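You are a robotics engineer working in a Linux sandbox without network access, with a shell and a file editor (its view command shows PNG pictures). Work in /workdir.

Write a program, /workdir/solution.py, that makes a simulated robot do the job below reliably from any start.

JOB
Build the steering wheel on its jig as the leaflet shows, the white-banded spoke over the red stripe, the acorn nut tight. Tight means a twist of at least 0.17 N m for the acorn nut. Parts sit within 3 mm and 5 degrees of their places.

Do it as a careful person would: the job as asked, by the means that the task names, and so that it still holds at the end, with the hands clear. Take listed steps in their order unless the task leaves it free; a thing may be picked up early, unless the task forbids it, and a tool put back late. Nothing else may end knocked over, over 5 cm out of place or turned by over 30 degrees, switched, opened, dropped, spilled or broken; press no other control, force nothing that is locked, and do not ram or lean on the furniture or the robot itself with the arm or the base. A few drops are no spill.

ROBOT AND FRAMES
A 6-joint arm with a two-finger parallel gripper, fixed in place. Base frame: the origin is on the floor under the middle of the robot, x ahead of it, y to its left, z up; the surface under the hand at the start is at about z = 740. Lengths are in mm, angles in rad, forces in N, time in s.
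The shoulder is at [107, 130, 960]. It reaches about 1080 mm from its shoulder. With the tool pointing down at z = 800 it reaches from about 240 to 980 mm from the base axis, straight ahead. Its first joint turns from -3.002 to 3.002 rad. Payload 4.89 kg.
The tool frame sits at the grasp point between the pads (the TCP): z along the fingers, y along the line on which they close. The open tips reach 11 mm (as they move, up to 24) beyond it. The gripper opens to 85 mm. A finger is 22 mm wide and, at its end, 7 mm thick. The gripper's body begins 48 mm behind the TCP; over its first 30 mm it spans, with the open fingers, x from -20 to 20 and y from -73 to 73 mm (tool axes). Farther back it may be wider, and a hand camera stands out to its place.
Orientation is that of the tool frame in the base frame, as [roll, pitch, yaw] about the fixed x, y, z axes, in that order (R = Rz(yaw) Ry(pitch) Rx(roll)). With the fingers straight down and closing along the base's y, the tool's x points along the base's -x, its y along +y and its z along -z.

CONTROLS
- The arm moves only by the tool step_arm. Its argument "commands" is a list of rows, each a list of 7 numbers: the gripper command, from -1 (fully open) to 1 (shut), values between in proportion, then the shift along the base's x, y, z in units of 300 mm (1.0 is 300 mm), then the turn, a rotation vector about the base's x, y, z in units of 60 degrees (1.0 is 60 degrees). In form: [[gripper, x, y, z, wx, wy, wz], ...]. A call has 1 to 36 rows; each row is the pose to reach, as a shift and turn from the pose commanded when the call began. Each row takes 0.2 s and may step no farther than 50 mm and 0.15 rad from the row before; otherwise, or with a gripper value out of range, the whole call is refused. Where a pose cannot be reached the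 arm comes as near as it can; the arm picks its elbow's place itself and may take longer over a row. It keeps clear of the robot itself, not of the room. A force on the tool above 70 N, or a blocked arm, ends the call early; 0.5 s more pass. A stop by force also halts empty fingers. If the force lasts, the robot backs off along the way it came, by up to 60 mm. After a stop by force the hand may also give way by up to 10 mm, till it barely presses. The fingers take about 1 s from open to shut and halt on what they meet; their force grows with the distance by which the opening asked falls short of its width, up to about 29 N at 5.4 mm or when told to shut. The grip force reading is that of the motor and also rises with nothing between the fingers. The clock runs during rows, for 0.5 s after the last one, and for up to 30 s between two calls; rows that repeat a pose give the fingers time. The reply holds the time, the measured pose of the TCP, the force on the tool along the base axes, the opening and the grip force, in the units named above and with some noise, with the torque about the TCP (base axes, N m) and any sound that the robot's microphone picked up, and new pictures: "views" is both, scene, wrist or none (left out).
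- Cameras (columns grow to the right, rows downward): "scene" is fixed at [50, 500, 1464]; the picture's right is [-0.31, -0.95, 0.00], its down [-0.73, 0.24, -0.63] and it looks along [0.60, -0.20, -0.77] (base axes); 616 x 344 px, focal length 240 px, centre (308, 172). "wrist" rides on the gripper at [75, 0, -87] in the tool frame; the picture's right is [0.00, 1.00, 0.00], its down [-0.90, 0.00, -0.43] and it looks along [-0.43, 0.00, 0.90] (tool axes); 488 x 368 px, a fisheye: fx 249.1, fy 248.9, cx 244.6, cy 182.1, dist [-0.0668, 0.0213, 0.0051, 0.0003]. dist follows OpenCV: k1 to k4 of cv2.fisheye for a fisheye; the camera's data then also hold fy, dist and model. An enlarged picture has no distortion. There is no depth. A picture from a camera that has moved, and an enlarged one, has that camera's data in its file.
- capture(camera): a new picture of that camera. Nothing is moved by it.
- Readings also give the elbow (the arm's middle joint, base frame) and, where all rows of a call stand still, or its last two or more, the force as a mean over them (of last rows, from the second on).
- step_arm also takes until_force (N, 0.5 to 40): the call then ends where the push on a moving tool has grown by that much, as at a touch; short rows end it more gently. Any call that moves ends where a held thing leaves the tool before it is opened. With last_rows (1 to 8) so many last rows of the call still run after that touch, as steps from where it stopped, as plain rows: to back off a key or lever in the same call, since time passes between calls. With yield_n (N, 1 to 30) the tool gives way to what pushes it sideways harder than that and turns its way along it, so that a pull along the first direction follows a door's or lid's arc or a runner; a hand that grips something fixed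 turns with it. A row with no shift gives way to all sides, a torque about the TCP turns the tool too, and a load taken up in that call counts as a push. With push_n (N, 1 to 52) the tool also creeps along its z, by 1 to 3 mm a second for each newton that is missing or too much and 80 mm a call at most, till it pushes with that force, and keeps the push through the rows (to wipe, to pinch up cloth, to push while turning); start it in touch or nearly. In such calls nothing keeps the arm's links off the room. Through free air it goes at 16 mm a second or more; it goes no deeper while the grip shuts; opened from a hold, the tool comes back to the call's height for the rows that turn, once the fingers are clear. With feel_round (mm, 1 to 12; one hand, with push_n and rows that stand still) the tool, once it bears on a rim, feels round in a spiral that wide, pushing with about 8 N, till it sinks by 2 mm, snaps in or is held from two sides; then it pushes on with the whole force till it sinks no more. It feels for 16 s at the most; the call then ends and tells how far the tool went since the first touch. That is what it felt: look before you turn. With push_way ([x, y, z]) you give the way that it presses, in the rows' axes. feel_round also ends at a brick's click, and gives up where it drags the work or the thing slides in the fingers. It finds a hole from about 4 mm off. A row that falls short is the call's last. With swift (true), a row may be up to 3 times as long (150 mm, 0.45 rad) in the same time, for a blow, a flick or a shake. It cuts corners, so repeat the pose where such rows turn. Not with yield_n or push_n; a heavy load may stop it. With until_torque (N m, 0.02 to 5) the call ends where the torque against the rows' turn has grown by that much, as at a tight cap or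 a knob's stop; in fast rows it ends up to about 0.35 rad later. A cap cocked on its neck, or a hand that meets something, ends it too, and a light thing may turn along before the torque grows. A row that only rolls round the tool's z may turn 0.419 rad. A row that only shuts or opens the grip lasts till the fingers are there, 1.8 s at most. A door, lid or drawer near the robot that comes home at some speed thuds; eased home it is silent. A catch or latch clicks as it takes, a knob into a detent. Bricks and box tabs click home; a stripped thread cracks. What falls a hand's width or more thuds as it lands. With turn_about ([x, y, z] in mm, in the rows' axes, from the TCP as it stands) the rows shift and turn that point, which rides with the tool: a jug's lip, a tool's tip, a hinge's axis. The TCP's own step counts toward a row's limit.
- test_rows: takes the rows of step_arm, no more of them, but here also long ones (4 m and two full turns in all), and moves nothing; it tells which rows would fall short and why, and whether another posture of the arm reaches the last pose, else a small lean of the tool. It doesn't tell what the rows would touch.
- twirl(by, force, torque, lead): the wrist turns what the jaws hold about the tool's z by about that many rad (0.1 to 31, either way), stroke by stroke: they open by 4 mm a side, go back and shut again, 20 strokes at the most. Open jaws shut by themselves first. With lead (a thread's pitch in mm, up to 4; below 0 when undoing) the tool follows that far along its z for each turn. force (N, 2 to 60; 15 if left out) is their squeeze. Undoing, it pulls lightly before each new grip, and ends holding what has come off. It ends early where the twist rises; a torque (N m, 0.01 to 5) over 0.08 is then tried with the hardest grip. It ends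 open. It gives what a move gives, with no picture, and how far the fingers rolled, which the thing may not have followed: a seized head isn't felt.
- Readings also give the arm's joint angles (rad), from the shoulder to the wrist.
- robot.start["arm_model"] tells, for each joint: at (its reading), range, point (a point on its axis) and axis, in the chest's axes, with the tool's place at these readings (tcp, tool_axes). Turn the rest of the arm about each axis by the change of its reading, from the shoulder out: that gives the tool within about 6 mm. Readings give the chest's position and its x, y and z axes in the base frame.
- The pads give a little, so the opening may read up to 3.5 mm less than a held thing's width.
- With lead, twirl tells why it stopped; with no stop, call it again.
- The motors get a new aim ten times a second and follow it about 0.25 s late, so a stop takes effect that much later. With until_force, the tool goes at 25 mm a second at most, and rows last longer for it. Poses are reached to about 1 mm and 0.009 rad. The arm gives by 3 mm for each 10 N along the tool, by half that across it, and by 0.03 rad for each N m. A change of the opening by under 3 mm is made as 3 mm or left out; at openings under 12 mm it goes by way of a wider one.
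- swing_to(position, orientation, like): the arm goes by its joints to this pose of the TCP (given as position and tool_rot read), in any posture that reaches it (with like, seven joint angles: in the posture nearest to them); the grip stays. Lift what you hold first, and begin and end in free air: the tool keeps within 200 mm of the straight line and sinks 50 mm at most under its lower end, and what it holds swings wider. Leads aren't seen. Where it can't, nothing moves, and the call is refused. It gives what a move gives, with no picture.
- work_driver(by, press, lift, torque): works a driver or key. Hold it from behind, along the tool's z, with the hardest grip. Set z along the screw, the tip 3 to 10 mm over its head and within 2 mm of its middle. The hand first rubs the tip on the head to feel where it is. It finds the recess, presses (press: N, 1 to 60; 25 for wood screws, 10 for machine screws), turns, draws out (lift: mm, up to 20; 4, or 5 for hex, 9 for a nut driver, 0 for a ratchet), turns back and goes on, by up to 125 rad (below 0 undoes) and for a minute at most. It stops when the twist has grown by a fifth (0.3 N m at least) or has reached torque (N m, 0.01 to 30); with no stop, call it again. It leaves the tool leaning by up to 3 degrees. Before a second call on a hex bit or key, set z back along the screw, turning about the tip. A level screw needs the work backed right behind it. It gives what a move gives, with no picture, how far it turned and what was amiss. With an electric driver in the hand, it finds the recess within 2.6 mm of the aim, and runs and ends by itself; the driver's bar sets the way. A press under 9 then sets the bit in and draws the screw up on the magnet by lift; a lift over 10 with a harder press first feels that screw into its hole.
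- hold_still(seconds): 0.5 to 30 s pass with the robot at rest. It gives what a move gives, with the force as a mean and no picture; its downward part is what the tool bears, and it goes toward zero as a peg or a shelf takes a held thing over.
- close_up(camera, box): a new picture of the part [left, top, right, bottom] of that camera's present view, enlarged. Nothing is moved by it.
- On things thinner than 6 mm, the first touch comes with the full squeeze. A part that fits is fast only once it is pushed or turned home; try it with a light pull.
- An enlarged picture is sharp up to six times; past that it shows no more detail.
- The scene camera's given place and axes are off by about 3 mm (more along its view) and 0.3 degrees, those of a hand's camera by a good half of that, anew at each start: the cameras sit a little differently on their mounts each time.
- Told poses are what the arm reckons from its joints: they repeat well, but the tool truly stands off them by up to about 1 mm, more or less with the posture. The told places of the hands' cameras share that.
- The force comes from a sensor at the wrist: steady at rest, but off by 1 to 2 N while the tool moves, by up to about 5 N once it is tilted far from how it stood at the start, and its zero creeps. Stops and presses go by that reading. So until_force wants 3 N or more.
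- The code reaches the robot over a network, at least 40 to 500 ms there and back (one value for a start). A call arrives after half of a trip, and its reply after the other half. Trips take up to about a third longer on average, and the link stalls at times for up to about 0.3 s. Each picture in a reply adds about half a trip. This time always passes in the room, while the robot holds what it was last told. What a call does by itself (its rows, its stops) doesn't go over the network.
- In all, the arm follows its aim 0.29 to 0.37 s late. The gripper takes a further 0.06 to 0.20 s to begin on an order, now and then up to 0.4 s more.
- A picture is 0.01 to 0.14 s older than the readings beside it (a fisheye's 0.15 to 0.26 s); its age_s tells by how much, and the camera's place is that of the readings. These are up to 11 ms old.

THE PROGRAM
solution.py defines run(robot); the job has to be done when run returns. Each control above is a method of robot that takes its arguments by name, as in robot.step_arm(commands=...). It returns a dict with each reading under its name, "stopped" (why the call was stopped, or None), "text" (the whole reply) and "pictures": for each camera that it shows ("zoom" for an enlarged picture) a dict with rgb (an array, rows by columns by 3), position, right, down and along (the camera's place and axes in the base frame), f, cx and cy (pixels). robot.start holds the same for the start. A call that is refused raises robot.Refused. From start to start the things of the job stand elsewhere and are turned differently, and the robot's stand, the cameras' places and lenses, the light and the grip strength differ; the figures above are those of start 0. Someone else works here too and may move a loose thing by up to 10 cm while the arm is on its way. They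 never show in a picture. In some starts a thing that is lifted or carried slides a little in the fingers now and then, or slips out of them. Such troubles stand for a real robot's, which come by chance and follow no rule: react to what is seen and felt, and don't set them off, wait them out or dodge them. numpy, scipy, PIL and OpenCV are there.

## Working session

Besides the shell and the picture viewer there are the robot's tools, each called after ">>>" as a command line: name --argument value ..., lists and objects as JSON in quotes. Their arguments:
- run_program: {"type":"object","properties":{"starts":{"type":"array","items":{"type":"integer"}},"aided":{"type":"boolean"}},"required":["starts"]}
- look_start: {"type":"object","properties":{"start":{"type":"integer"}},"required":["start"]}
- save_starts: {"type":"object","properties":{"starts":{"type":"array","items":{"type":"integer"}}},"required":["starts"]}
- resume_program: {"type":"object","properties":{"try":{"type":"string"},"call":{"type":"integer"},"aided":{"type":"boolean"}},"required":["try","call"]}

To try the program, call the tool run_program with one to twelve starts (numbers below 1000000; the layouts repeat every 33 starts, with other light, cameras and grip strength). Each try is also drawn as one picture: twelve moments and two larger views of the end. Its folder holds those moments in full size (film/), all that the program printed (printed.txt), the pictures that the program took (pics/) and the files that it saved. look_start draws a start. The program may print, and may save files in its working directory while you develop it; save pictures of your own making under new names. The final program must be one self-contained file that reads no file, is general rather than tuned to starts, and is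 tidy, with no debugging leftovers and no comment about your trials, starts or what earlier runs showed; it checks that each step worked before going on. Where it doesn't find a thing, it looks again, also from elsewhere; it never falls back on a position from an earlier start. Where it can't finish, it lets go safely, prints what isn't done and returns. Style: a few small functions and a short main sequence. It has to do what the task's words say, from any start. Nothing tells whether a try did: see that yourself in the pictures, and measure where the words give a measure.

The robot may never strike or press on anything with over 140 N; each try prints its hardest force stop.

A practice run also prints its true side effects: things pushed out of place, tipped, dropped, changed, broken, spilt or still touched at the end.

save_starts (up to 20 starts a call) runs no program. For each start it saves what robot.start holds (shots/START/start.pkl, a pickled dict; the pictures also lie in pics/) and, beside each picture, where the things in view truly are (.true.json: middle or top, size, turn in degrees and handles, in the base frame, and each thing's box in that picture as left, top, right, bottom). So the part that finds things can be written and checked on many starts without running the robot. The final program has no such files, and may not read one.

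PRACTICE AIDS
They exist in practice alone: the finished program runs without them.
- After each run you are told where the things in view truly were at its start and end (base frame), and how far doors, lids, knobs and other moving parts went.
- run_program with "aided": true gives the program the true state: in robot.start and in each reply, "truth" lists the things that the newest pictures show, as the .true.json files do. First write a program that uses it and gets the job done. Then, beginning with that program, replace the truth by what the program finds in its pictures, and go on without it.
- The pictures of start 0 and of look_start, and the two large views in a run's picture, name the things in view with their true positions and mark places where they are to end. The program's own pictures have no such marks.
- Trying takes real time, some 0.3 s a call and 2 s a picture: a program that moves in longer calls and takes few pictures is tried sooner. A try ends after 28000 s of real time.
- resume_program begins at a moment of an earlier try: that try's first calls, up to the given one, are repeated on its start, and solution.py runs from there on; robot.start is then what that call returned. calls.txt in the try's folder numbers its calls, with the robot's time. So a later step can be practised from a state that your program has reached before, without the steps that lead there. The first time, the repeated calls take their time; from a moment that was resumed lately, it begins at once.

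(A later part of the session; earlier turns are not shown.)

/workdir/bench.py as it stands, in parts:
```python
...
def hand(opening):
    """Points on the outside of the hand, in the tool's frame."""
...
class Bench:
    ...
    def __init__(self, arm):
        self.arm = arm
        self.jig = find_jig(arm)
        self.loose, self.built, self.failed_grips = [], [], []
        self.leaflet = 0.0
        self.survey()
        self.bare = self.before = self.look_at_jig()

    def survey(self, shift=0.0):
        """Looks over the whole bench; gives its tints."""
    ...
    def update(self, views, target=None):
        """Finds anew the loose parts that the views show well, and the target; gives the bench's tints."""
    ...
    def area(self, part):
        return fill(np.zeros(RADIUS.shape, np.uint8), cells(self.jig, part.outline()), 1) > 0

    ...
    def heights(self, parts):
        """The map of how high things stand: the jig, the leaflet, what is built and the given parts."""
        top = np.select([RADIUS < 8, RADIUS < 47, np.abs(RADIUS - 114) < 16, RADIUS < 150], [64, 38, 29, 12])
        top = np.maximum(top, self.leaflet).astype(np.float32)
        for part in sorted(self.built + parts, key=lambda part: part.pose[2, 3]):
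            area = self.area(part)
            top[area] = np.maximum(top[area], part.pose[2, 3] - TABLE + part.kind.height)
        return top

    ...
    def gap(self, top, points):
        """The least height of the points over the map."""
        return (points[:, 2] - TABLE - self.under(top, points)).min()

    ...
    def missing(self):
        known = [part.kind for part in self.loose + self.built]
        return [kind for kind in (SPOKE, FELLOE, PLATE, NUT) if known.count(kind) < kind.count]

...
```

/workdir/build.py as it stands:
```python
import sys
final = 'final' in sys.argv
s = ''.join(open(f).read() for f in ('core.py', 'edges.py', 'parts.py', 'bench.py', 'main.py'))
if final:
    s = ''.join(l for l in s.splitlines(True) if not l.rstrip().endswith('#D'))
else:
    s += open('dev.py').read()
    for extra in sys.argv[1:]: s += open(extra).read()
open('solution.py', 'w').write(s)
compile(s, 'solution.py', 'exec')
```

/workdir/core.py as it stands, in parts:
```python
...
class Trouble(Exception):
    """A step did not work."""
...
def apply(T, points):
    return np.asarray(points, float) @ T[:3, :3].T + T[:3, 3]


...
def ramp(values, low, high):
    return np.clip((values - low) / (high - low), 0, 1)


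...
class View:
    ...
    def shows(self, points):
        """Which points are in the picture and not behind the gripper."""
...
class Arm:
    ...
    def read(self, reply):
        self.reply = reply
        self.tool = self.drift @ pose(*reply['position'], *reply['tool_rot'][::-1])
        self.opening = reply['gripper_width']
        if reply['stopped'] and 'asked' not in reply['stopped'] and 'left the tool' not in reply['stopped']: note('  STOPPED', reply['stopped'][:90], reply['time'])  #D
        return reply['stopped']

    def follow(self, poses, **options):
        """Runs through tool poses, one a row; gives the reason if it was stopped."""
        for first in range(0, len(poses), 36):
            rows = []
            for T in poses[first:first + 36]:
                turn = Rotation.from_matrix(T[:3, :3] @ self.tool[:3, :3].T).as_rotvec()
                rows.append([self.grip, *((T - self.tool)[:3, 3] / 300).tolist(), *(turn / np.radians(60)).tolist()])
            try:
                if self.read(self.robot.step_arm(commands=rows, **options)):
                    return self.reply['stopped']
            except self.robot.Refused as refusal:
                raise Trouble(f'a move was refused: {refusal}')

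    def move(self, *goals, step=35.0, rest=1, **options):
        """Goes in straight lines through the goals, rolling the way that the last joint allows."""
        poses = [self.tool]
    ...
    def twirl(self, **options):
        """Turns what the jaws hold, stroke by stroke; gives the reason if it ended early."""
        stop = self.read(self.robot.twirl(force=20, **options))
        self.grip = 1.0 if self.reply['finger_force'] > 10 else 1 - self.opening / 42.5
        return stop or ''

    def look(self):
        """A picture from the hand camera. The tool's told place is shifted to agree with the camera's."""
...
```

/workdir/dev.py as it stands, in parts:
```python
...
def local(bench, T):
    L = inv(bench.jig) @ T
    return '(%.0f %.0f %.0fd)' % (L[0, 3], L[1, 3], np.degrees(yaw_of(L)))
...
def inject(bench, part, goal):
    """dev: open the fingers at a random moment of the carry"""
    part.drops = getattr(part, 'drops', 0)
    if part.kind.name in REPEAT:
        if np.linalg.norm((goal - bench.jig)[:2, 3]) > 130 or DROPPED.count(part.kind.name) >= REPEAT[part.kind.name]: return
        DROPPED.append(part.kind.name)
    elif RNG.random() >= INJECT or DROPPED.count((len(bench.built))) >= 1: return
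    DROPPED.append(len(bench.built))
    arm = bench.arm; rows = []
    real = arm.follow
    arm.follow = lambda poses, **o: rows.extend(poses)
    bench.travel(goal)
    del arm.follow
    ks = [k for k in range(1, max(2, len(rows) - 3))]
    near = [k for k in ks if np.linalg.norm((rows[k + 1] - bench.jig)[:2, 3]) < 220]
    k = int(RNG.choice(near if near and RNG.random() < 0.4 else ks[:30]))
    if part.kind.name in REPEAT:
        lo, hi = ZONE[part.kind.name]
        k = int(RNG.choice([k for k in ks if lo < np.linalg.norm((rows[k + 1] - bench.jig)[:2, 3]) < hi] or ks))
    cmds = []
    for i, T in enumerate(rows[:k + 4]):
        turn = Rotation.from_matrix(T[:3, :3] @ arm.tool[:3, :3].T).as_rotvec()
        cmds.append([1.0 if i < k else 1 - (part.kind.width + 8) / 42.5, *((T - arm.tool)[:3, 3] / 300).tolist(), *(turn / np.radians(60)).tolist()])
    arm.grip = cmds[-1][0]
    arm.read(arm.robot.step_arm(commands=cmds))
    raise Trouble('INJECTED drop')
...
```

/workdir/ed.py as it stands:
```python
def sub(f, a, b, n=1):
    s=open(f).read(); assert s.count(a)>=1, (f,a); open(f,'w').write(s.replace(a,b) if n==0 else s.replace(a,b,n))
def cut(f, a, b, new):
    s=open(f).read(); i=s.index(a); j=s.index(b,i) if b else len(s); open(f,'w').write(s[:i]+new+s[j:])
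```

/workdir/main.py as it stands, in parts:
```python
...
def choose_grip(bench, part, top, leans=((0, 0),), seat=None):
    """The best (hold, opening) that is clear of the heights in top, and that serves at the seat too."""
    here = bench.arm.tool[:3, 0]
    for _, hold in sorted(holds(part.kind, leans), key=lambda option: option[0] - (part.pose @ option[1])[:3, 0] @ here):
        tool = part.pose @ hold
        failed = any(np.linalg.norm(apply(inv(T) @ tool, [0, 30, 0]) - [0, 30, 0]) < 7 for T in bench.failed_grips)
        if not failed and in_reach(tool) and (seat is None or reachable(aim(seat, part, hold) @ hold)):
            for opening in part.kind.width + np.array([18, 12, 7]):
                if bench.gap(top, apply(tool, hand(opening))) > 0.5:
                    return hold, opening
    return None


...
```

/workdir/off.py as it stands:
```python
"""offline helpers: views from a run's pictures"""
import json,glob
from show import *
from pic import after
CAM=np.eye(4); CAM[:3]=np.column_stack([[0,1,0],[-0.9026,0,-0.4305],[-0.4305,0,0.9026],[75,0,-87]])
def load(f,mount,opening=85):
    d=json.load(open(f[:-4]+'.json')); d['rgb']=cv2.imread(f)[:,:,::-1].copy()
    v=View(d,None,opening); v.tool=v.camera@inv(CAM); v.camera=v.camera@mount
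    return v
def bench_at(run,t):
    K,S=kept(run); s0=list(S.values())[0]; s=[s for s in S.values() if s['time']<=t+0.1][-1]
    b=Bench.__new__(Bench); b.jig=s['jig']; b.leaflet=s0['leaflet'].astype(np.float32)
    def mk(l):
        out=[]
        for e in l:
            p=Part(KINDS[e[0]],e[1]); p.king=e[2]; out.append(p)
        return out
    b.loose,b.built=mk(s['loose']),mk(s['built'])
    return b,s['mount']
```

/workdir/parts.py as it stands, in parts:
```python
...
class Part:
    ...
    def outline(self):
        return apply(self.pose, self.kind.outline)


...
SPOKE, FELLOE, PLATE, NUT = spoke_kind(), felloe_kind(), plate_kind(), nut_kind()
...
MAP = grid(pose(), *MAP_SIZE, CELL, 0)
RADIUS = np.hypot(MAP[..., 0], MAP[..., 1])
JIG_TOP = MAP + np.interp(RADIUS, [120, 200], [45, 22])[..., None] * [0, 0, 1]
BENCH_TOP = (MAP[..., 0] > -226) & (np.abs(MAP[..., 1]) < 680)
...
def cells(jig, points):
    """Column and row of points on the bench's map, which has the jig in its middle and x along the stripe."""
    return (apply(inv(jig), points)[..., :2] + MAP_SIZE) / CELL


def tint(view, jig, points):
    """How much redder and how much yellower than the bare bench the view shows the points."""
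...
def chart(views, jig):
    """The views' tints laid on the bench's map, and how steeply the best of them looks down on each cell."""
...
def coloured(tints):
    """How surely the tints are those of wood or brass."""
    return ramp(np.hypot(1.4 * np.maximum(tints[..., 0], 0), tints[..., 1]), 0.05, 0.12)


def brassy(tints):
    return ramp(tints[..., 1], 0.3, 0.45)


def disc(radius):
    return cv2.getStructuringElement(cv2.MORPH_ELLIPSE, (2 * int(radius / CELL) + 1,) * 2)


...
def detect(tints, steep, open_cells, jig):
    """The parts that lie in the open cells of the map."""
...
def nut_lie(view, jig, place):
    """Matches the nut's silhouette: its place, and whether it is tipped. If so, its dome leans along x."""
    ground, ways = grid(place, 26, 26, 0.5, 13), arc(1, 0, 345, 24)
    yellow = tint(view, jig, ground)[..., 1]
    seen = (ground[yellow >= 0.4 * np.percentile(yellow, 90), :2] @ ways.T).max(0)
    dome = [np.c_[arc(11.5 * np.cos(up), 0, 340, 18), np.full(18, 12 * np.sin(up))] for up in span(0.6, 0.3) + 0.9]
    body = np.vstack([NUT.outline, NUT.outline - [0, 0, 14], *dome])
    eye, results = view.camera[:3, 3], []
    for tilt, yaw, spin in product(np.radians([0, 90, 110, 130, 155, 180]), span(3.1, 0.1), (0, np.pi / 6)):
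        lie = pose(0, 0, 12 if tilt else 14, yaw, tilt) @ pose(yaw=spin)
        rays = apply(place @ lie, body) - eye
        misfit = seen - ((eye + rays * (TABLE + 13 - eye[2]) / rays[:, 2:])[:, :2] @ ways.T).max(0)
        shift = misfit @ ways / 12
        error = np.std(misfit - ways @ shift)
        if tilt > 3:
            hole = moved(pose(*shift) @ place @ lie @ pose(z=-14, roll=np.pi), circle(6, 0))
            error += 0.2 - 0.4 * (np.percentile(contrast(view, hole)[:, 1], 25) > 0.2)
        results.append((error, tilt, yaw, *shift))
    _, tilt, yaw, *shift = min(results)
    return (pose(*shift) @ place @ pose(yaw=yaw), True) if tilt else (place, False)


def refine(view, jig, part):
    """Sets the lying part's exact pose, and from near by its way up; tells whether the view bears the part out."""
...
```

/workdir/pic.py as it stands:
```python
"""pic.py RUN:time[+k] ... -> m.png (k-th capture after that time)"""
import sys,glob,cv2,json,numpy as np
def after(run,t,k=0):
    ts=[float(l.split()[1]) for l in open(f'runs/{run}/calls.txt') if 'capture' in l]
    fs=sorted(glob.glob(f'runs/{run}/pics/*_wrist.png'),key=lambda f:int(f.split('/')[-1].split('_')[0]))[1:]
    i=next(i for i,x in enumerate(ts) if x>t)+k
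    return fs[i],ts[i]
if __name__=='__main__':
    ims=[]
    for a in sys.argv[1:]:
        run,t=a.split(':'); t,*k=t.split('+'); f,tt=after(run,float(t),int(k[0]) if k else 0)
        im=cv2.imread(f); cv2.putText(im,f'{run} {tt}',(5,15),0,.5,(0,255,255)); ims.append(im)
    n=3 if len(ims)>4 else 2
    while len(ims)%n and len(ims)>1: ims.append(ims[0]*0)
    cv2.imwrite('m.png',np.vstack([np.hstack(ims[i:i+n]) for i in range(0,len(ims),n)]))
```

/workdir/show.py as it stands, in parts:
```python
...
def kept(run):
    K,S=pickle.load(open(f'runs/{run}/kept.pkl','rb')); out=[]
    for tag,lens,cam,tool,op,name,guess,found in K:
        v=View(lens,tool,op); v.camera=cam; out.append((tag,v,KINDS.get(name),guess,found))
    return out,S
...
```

```bash
cd /workdir && cat show.py | head -20; cat > t_col.py <<'E'
from off import *
import os
def caps(run):
    ts=[float(l.split()[1]) for l in open(f'runs/{run}/calls.txt') if 'capture' in l]
    fs=sorted(glob.glob(f'runs/{run}/pics/*_wrist.png'),key=lambda f:int(f.split('/')[-1].split('_')[0]))[1:]
    return list(zip(ts,fs))
runs=sorted(os.path.basename(r) for r in glob.glob('runs/02[589]_*') if os.path.exists(r+'/kept.pkl'))
rows=[]
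for run in runs:
    K,S=kept(run); t0=S['king spoke']['time']; b,m=bench_at(run,t0)
    vs=[load(f,m) for t,f in caps(run) if t<t0-0.5][-5:]
    tints,steep=chart(vs,b.jig)
    out=[]
    for kind in (PLATE,NUT,FELLOE,SPOKE):
        a=np.zeros(RADIUS.shape,bool)
        for p in b.loose:
            if p.kind is kind: a|=cv2.erode(b.area(p).astype(np.uint8),disc(3))>0
        t=tints[a]
        if len(t): out.append('%s r %.2f %.2f y %.2f %.2f %.2f'%(kind.name[:3],*np.percentile(t[:,0],[10,90]),*np.percentile(t[:,1],[10,50,90])))
        else: out.append(kind.name+' none')
    print(run[:11].ljust(11),len(b.loose),' | '.join(out))
E
python t_col.py
```

```text
import sys
exec(open('solution.py').read())
KINDS={k.name:k for k in (SPOKE,FELLOE,PLATE,NUT)}
def kept(run):
    K,S=pickle.load(open(f'runs/{run}/kept.pkl','rb')); out=[]
    for tag,lens,cam,tool,op,name,guess,found in K:
        v=View(lens,tool,op); v.camera=cam; out.append((tag,v,KINDS.get(name),guess,found))
    return out,S
def draw(view,edges,T,k=2,im=None,col=(0,255,0)):
    if im is None: im=cv2.resize(view.rgb[:,:,::-1],None,fx=k,fy=k,interpolation=cv2.INTER_CUBIC)
    P=apply(T,edges[:,:3]); s=view.camera[:3,3]-P
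    seen=view.shows(P)&((edges[:,6:]@T[:3,:3].T*s).sum(1)>0.1*np.linalg.norm(s,axis=1))
    for u in (view.pixels(P[seen])+0.5)*k-0.5: cv2.circle(im,(int(u[0]*16),int(u[1]*16)),10,col,-1,cv2.LINE_AA,4)
    return im
if __name__=='__main__':
    K,S=kept(sys.argv[1]); ims=[]
    if len(sys.argv)==2: print([(i,k[0],k[2].name[:2]) for i,k in enumerate(K)]); sys.exit()
    jig=list(S.values())[0]['jig']; k=1.5 if len(sys.argv)<=6 else 1
    for i in map(int,sys.argv[2:]):
        tag,v,kind,g,f=K[i]; im=draw(v,kind.edges,f,k); draw(v,JIG_EDGES,jig,k,im,(255,128,0)); cv2.putText(im,f'{i} {tag}',(5,15),0,.5,(0,255,255)); ims.append(im)
025_start11 14 hub r 0.09 0.23 y 0.33 0.59 0.63 | aco r 0.08 0.22 y 0.29 0.43 0.63 | fel r 0.11 0.34 y -0.00 0.12 0.33 | spo r 0.09 0.32 y -0.05 0.05 0.13
025_start15 14 hub r 0.17 0.23 y 0.43 0.63 0.68 | aco r 0.09 0.21 y 0.35 0.47 0.63 | fel r 0.10 0.29 y -0.02 0.08 0.32 | spo r 0.16 0.31 y -0.02 0.04 0.13
025_start16 13 hub r 0.13 0.22 y 0.33 0.63 0.67 | aco r 0.10 0.20 y 0.31 0.48 0.64 | fel r 0.13 0.30 y -0.02 0.11 0.33 | spo r 0.12 0.29 y -0.05 0.03 0.13
025_start17 14 hub r 0.16 0.25 y 0.35 0.62 0.67 | aco r 0.11 0.24 y 0.36 0.50 0.64 | fel r 0.02 0.29 y -0.07 0.08 0.32 | spo r 0.12 0.33 y -0.02 0.06 0.15
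025_start18 14 hub r 0.15 0.23 y 0.39 0.62 0.67 | aco r 0.11 0.22 y 0.39 0.50 0.64 | fel r 0.08 0.29 y -0.04 0.09 0.32 | spo r 0.11 0.33 y -0.04 0.06 0.14
025_start6  14 hub r 0.16 0.25 y 0.34 0.63 0.67 | aco r 0.10 0.23 y 0.33 0.48 0.60 | fel r 0.06 0.31 y -0.01 0.09 0.31 | spo r 0.09 0.31 y -0.05 0.04 0.12
025_start8  14 hub r 0.15 0.26 y 0.31 0.64 0.70 | aco r 0.11 0.26 y 0.32 0.53 0.70 | fel r 0.09 0.33 y -0.01 0.11 0.33 | spo r 0.12 0.34 y -0.03 0.05 0.15
025_start9  14 hub r 0.15 0.23 y 0.34 0.62 0.67 | aco r 0.10 0.21 y 0.35 0.49 0.60 | fel r 0.11 0.31 y -0.03 0.10 0.32 | spo r 0.09 0.33 y -0.05 0.03 0.14
028_start10 14 hub r 0.14 0.22 y 0.33 0.60 0.64 | aco r 0.10 0.23 y 0.31 0.53 0.69 | fel r 0.15 0.31 y -0.01 0.12 0.33 | spo r 0.04 0.32 y -0.07 0.04 0.13
028_start12 14 hub r 0.16 0.24 y 0.35 0.61 0.66 | aco r 0.10 0.23 y 0.30 0.49 0.68 | fel r 0.05 0.31 y -0.07 0.08 0.31 | spo r 0.12 0.33 y -0.05 0.05 0.14
028_start16 13 hub r 0.14 0.22 y 0.33 0.62 0.67 | aco r 0.11 0.20 y 0.33 0.49 0.64 | fel r 0.14 0.30 y -0.01 0.11 0.33 | spo r 0.12 0.30 y -0.05 0.03 0.13
028_start17 14 hub r 0.16 0.25 y 0.36 0.61 0.67 | aco r 0.11 0.24 y 0.38 0.51 0.66 | fel r 0.01 0.30 y -0.07 0.08 0.32 | spo r 0.12 0.33 y -0.02 0.06 0.15
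028_start2  13 hub r 0.15 0.24 y 0.42 0.61 0.65 | aco r 0.10 0.26 y 0.28 0.45 0.68 | fel r 0.03 0.33 y -0.06 0.10 0.32 | spo r 0.14 0.33 y -0.03 0.04 0.15
028_start4  14 hub r 0.16 0.26 y 0.38 0.63 0.68 | aco r 0.10 0.24 y 0.30 0.51 0.65 | fel r 0.08 0.33 y -0.04 0.09 0.33 | spo r 0.12 0.35 y -0.03 0.07 0.16
029_start0  14 hub r 0.15 0.23 y 0.36 0.61 0.66 | aco r 0.13 0.24 y 0.32 0.54 0.69 | fel r 0.13 0.30 y -0.02 0.08 0.32 | spo r 0.08 0.32 y -0.07 0.03 0.14
029_start11 13 hub r 0.09 0.23 y 0.34 0.59 0.63 | aco r 0.08 0.23 y 0.22 0.42 0.62 | fel r 0.13 0.35 y 0.02 0.13 0.33 | spo r 0.10 0.33 y -0.05 0.04 0.14
029_start13 14 hub r 0.10 0.27 y 0.22 0.66 0.73 | aco r 0.10 0.24 y 0.39 0.51 0.66 | fel r 0.07 0.32 y -0.05 0.07 0.31 | spo r 0.11 0.34 y -0.04 0.04 0.14
029_start14 13 hub r 0.18 0.24 y 0.42 0.61 0.65 | aco r 0.08 0.22 y 0.33 0.45 0.66 | fel r 0.08 0.31 y -0.04 0.08 0.30 | spo r 0.11 0.36 y -0.05 0.06 0.16
029_start15 14 hub r 0.16 0.23 y 0.42 0.63 0.68 | aco r 0.10 0.22 y 0.39 0.48 0.64 | fel r 0.10 0.29 y -0.02 0.08 0.32 | spo r 0.16 0.31 y -0.02 0.04 0.13
029_start18 14 hub r 0.15 0.23 y 0.37 0.61 0.66 | aco r 0.11 0.22 y 0.40 0.51 0.67 | fel r 0.07 0.29 y -0.04 0.08 0.31 | spo r 0.11 0.33 y -0.05 0.05 0.14
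029_start19 14 hub r 0.14 0.24 y 0.36 0.63 0.68 | aco r 0.13 0.23 y 0.40 0.52 0.64 | fel r 0.05 0.32 y -0.09 0.10 0.32 | spo r 0.09 0.33 y -0.06 0.05 0.14
029_start3  14 hub r 0.14 0.23 y 0.35 0.62 0.66 | aco r 0.13 0.22 y 0.38 0.52 0.67 | fel r 0.08 0.29 y -0.05 0.08 0.33 | spo r 0.13 0.32 y -0.05 0.04 0.14
029_start5  14 hub r 0.15 0.24 y 0.39 0.60 0.65 | aco r 0.10 0.25 y 0.29 0.54 0.70 | fel r 0.11 0.34 y -0.05 0.12 0.32 | spo r 0.13 0.34 y -0.04 0.05 0.15
029_start9  14 hub r 0.15 0.23 y 0.35 0.62 0.67 | aco r 0.10 0.20 y 0.35 0.48 0.61 | fel r 0.11 0.31 y -0.03 0.10 0.31 | spo r 0.09 0.33 y -0.05 0.03 0.14
```

```bash
cd /workdir && cat > t_sur.py <<'E'
from off import *
import os
def caps(run):
    ts=[float(l.split()[1]) for l in open(f'runs/{run}/calls.txt') if 'capture' in l]
    fs=sorted(glob.glob(f'runs/{run}/pics/*_wrist.png'),key=lambda f:int(f.split('/')[-1].split('_')[0]))[1:]
    return list(zip(ts,fs))
def survey_of(run):
    K,S=kept(run); t0=S['king spoke']['time']; b,m=bench_at(run,t0)
    vs=[load(f,m) for t,f in caps(run) if t<t0-0.5][-5:]
    b.loose=[]; tints=b.update(vs)
    return b,vs,tints
if __name__=='__main__':
  ims=[]
  for run in sys.argv[1:]:
    b,vs,tints=survey_of(run)
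    t,steep=chart(vs,b.jig)
    im=np.dstack([brassy(tints),coloured(tints)*.7,ramp(tints[...,0],0,.3)])*255
    im=np.ascontiguousarray(im.astype(np.uint8))
    for p in detect(t,steep,(b.heights([])==0)&BENCH_TOP,b.jig): cv2.polylines(im,[cells(b.jig,p.outline()).astype(np.int32)],True,(255,0,255))
    for p in b.loose: cv2.polylines(im,[cells(b.jig,p.outline()).astype(np.int32)],True,(0,255,0))
    ims.append(im[60:720,90:400]); print(run,len(b.loose),[k.name for k in b.missing()])
  cv2.imwrite('m.png',cv2.resize(np.hstack(ims),None,fx=1.3,fy=1.3))
E
python t_sur.py 025_start16 028_start2 029_start11 029_start14
```

```text
025_start16 13 ['felloe']
028_start2 13 ['felloe']
029_start11 13 ['felloe']
029_start14 13 ['felloe']
```

View /workdir/m.png

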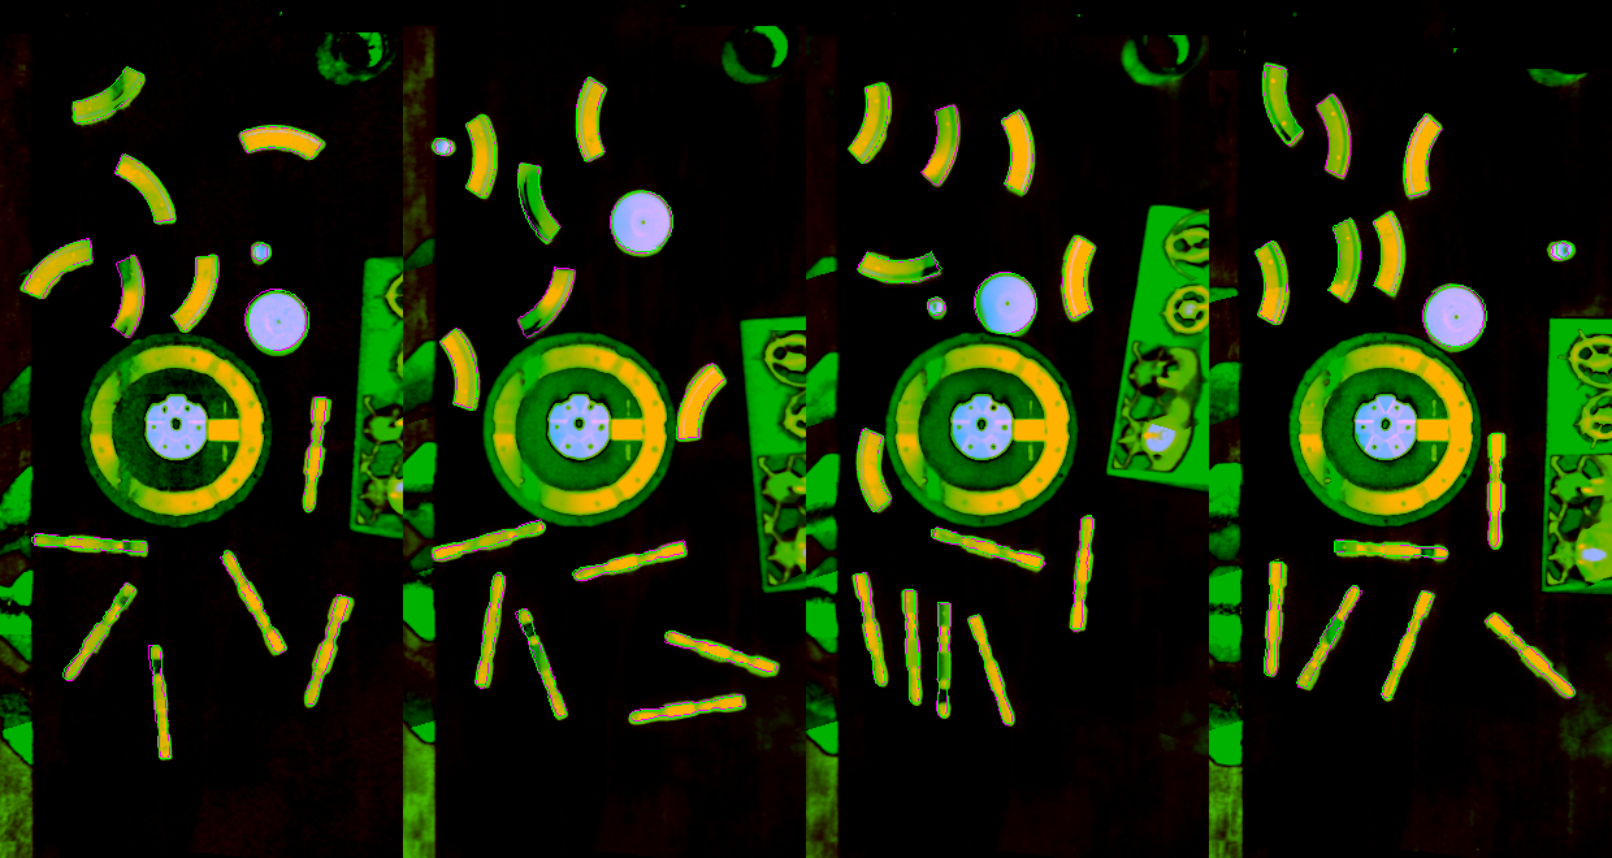

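```bash
cd /workdir && python - <<'E'
from ed import *
sub('parts.py',"""def brassy(tints):
    return ramp(tints[..., 1], 0.3, 0.45)
""",'''def brassy(tints):
    """How surely the tints are those of brass, which pales where it glares."""
    return np.maximum(ramp(tints[..., 1], 0.3, 0.45), 0.6 * ramp(tints[..., 1] - tints[..., 0], 0.06, 0.14))
''')
sub('parts.py',"JIG_TOP = ","""OFF_SPOKE = np.abs((np.degrees(np.arctan2(MAP[..., 1], MAP[..., 0])) + 30) % 60 - 30)
DOWELS = np.hypot(RADIUS - 114, 2 * (OFF_SPOKE - 17)) < 4
JIG_HEIGHTS = np.select([RADIUS < 8, RADIUS < 47, DOWELS, np.abs(RADIUS - 114) < 16, RADIUS < 150],
                        [64, 38, 41, 29, 12])
JIG_TOP = """)
sub('parts.py',"    yellow = tint(view, jig, ground)[..., 1]\n","    yellow = np.maximum(tint(view, jig, ground)[..., 1], 0)\n")
sub('bench.py',"""        top = np.select([RADIUS < 8, RADIUS < 47, np.abs(RADIUS - 114) < 16, RADIUS < 150], [64, 38, 29, 12])
        top = np.maximum(top, self.leaflet).astype(np.float32)
""","""        top = np.maximum(JIG_HEIGHTS, self.leaflet).astype(np.float32)
""")
sub('bench.py',"""        self.survey()
        self.bare""","""        for shift in (0, 60):
            if self.missing():
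                self.survey(shift)
        self.bare""")
sub('main.py',"if bench.gap(top, apply(tool, hand(opening))) > 0.5:","if all(bench.gap(top, apply(tool, hand(width))) > 0.5 for width in (opening, part.kind.width)):")
sub('core.py',"""    def follow(self, poses, **options):""",'''    def call(self, control, **arguments):
        """Works a control; gives the reason if it ended early."""
        try:
            return self.read(control(**arguments)) or ''
        except self.robot.Refused as refusal:
            raise Trouble(f'a move was refused: {refusal}')

    def follow(self, poses, **options):''')
sub('core.py',"""            try:
                if self.read(self.robot.step_arm(commands=rows, **options)):
                    return self.reply['stopped']
            except self.robot.Refused as refusal:
                raise Trouble(f'a move was refused: {refusal}')

    def move""","""            if self.call(self.robot.step_arm, commands=rows, **options):
                return self.reply['stopped']

    def move""")
sub('core.py',"stop = self.read(self.robot.twirl(force=20, **options))","stop = self.call(self.robot.twirl, force=20, **options)")
sub('core.py',"        return stop or ''\n\n    def look","        return stop\n\n    def look")
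sub('dev.py',"    cmds = []\n","    cmds = []; k = min(k, 31)\n")
E
python build.py; cat > t_sur2.py <<'E'
from t_sur import *
runs=sorted(os.path.basename(r) for r in glob.glob('runs/02[2589]_*') if os.path.exists(r+'/kept.pkl'))
for run in runs:
    try:
        b,vs,t=survey_of(run)
    except Exception as e:
        print(run,'ERR',e); continue
    print(run,len(b.loose),[k.name for k in b.missing()],[sum(p.kind is k for p in b.loose) for k in (SPOKE,FELLOE,PLATE,NUT)])
b,m=bench_at('029_start11',2040)
for t0 in (2043,2163):
    vs=[load(after('029_start11',t0,k)[0],m) for k in (0,1)]
    b.update(vs); print([(p.kind.name,local(b,p.pose)) for p in b.loose])
E
python t_sur2.py
```

```text
022_start0 13 ['acorn nut'] [6, 6, 1, 0]
022_start1 13 ['felloe'] [6, 5, 1, 1]
022_start2 12 ['felloe', 'acorn nut'] [6, 5, 1, 0]
022_start3 14 [] [6, 6, 1, 1]
022_start4 13 ['felloe'] [6, 5, 1, 1]
022_start5 13 ['felloe'] [6, 5, 1, 1]
025_start11 14 [] [6, 6, 1, 1]
025_start15 14 [] [6, 6, 1, 1]
025_start16 13 ['felloe'] [6, 5, 1, 1]
025_start17 14 [] [6, 6, 1, 1]
025_start18 14 [] [6, 6, 1, 1]
025_start6 14 [] [6, 6, 1, 1]
025_start8 14 [] [6, 6, 1, 1]
025_start9 14 [] [6, 6, 1, 1]
028_start10 14 [] [6, 6, 1, 1]
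028_start12 14 [] [6, 6, 1, 1]
028_start16 13 ['felloe'] [6, 5, 1, 1]
028_start17 14 [] [6, 6, 1, 1]
028_start2 13 ['felloe'] [6, 5, 1, 1]
028_start4 14 [] [6, 6, 1, 1]
029_start0 14 [] [6, 6, 1, 1]
029_start11 12 ['felloe', 'acorn nut'] [6, 5, 1, 0]
029_start13 14 [] [6, 6, 1, 1]
029_start14 13 ['felloe'] [6, 5, 1, 1]
029_start15 14 [] [6, 6, 1, 1]
029_start18 14 [] [6, 6, 1, 1]
029_start19 14 [] [6, 6, 1, 1]
029_start3 14 [] [6, 6, 1, 1]
029_start5 14 [] [6, 6, 1, 1]
029_start9 14 [] [6, 6, 1, 1]
[('hub plate', '(38 -202 0d)'), ('acorn nut', '(-72 -186 31d)')]
[('hub plate', '(38 -202 -0d)'), ('acorn nut', '(-73 -186 -3d)'), ('felloe', '(75 -319 -95d)')]
```

```bash
cd /workdir && cat > t_x.py <<'E'
from t_sur import *
for run in ('029_start11','028_start2','029_start14','025_start16'):
    b,vs,tints=survey_of(run); t,steep=chart(vs,b.jig)
    for p in detect(t,steep,(b.heights([])==0)&BENCH_TOP,b.jig):
        view = min(vs, key=lambda view: np.linalg.norm((view.camera - p.pose)[:2, 3]) + 1000 * (1 - view.shows(p.outline()).mean()))
        c=coloured(t)[b.area(p)].mean()
        ok=refine(view,b.jig,p); print(run,p.kind.name,local(b,p.pose),ok,p.seen,'%.2f'%c)
E
python t_x.py | awk '$0~/False/ || $0~/nut/ || $0~/felloe/'
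```

```text
029_start11 felloe (-174 63 174d) True 0.69 0.23 1.00
029_start11 felloe (62 -427 -3d) True 0.57 0.13 1.00
029_start11 felloe (-54 -436 12d) False 0.42 0.40 0.98
029_start11 felloe (-165 -470 16d) True 0.73 0.38 1.00
029_start11 felloe (143 -233 -177d) True 0.60 0.13 1.00
029_start11 acorn nut (-70 -186 -0d) False 0.42 9.00 1.00
029_start11 felloe (-126 -243 89d) True 0.58 0.37 0.90
028_start2 felloe (-145 -420 0d) True 0.73 0.35 1.00
028_start2 acorn nut (-212 -436 25d) True 0.61 9.00 0.99
028_start2 felloe (-175 -92 -12d) True 0.77 0.30 1.00
028_start2 felloe (12 -477 -177d) True 0.65 0.35 0.99
028_start2 felloe (179 -42 -154d) True 0.62 0.10 1.00
028_start2 felloe (-42 -192 36d) False 0.39 0.38 0.88
028_start2 felloe (-71 -347 163d) True 0.54 0.23 0.79
029_start14 acorn nut (276 -276 3d) True 0.67 9.00 1.00
029_start14 felloe (49 -422 -168d) True 0.67 0.17 1.00
029_start14 felloe (-70 -452 -8d) False 0.42 0.44 0.99
029_start14 felloe (-168 -225 -2d) True 0.71 0.46 1.00
029_start14 felloe (12 -270 -1d) True 0.61 0.47 1.00
029_start14 felloe (-55 -261 4d) True 0.62 0.66 0.99
029_start14 felloe (-167 -500 165d) True 0.68 0.59 0.95
025_start16 acorn nut (133 -272 4d) True 0.61 9.00 1.00
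025_start16 felloe (39 -208 23d) True 0.59 0.23 0.99
025_start16 felloe (164 -449 -83d) True 0.74 0.14 1.00
025_start16 felloe (-38 -372 -38d) True 0.46 0.46 0.99
025_start16 felloe (-186 -253 -126d) True 0.73 0.31 0.99
025_start16 felloe (-100 -507 56d) True 0.70 0.49 0.94
025_start16 felloe (-66 -204 4d) False 0.33 0.44 0.91
```

```bash
cd /workdir && python build.py final && awk 'length>120{print FNR": "length": "$0}' solution.py; python -m pyflakes solution.py 2>&1 | head; python - <<'E'
import ast,re,collections
s=open('solution.py').read(); t=ast.parse(s)
names=[n.name for n in ast.walk(t) if isinstance(n,(ast.FunctionDef,ast.ClassDef))]
names+=[x.id for n in t.body if isinstance(n,ast.Assign) for tt in n.targets for x in ast.walk(tt) if isinstance(x,ast.Name)]
names+=[n.attr for n in ast.walk(t) if isinstance(n,ast.Attribute) and isinstance(n.ctx,ast.Store)]
print([n for n in set(names) if len(re.findall(r'\b'+n+r'\b',s))<2])
print(sorted([(n.end_lineno-n.lineno+1,n.name) for n in ast.walk(t) if isinstance(n,ast.FunctionDef)])[-10:], len(s.splitlines()))
E
grep -n "note(\|keep(\|inject\|checkpoint\|dump\|local(\|#D\|seen =" solution.py
```

```text
543: 122:         inside = fill(np.zeros((2 * half + 1,) * 2, np.uint8), apply(pose(yaw=yaw), kind.outline)[:, :2] / CELL + half, 1)
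545: 125:         score = cv2.filter2D(colour, -1, inside / inside.sum() - 0.8 * around / around.sum(), borderType=cv2.BORDER_CONSTANT)
607: 121:     tries = [search(view, kind.plain, part.pose, span(7.5 if kind is SPOKE else 4.5, 1.5), span(4.5, 1.5), 0, 0, 0, turn)
835: 121:     for _, hold in sorted(holds(part.kind, leans), key=lambda option: option[0] - (part.pose @ option[1])[:3, 0] @ here):
1025: 124:     arm.follow([pose(r * np.cos(k * np.pi / 4), r * np.sin(k * np.pi / 4)) @ start for k, r in zip(turns, radii)], push_n=4)
1243: 124:     spokes = [Step(f'spoke {k + 1}' if k else 'king spoke', SPOKE, T @ pose(105, 0, 20), not k) for k, T in enumerate(ways)]
python3.13: No module named pyflakes
[]
[(18, 'shows'), (19, 'detect'), (19, 'match'), (20, 'nut_lie'), (20, 'righting_moves'), (21, 'refine'), (22, 'engage'), (22, 'find_in_hand'), (26, 'find_jig'), (36, 'fit')] 1288
123:        seen = ((pixels > 3) & (pixels < size - 4)).all(-1)
228:    seen = view.shows(points)
329:    seen = view.shows(points) & ((edges[:, 6:] @ T[:3, :3].T * sight).sum(1) > 0.1 * distance)
392:    seen = view.shows(points) & ((turned[:, :, 2] * (view.camera[:3, 3] - points)).sum(-1) > 0)
584:    seen = (ground[yellow >= 0.4 * np.percentile(yellow, 90), :2] @ ways.T).max(0)
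```

```bash
cd /workdir && python build.py final && wc -l solution.py && awk 'length>120 {print FILENAME": "FNR": "$0}' core.py edges.py parts.py bench.py main.py
```

```text
1288 solution.py
core.py: 158:         if reply['stopped'] and 'asked' not in reply['stopped'] and 'left the tool' not in reply['stopped']: note('  STOPPED', reply['stopped'][:90], reply['time'])  #D
parts.py: 144:         inside = fill(np.zeros((2 * half + 1,) * 2, np.uint8), apply(pose(yaw=yaw), kind.outline)[:, :2] / CELL + half, 1)
parts.py: 146:         score = cv2.filter2D(colour, -1, inside / inside.sum() - 0.8 * around / around.sum(), borderType=cv2.BORDER_CONSTANT)
parts.py: 208:     tries = [search(view, kind.plain, part.pose, span(7.5 if kind is SPOKE else 4.5, 1.5), span(4.5, 1.5), 0, 0, 0, turn)
bench.py: 169:         note('  STRAY look', [(round(float(s), 2), p.kind.name, local(self, p.pose)) for s, p in sorted(found, key=lambda f: -f[0])[:3]], self.arm.reply['time'])  #D
main.py: 35:     for _, hold in sorted(holds(part.kind, leans), key=lambda option: option[0] - (part.pose @ option[1])[:3, 0] @ here):
main.py: 135:     d = inv(frame) @ found; note('  in hand', d[:3, 3].round(1), (1000 * cv2.Rodrigues(d[:3, :3])[0].ravel()).round(), *(f'{r[1]:.2f}' for r in results), 'MOVED' * int(share != results[0][1]))  #D
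main.py: 156:     note('  gripped', arm.opening, round(tips, 1), arm.reply['contact_force'], arm.reply['time'], 'SHORT' * int(stopped_short))  #D
main.py: 231:     arm.follow([pose(r * np.cos(k * np.pi / 4), r * np.sin(k * np.pi / 4)) @ start for k, r in zip(turns, radii)], push_n=4)
main.py: 276:     note('  pressed', round((arm.tool - touch)[2, 3], 1), bool(arm.reply['stopped']), 'HIGH' * int(abs((arm.tool - touch)[2, 3]) > 1.8))  #D
main.py: 377:         note(' approach', part.kind.name, local(bench, part.pose), action.__name__, grip[0][:3, 3].round(), grip[1], 'seen', getattr(part, 'seen', '-'), 'tipped' * bool(part.tipped))  #D
main.py: 460:     spokes = [Step(f'spoke {k + 1}' if k else 'king spoke', SPOKE, T @ pose(105, 0, 20), not k) for k, T in enumerate(ways)]
main.py: 486:             note('  TROUBLE', mishap, '|', bench.arm.reply['stopped'], local(bench, bench.arm.tool), round(bench.arm.tool[2, 3] - TABLE), bench.arm.reply['time'])  #D
```

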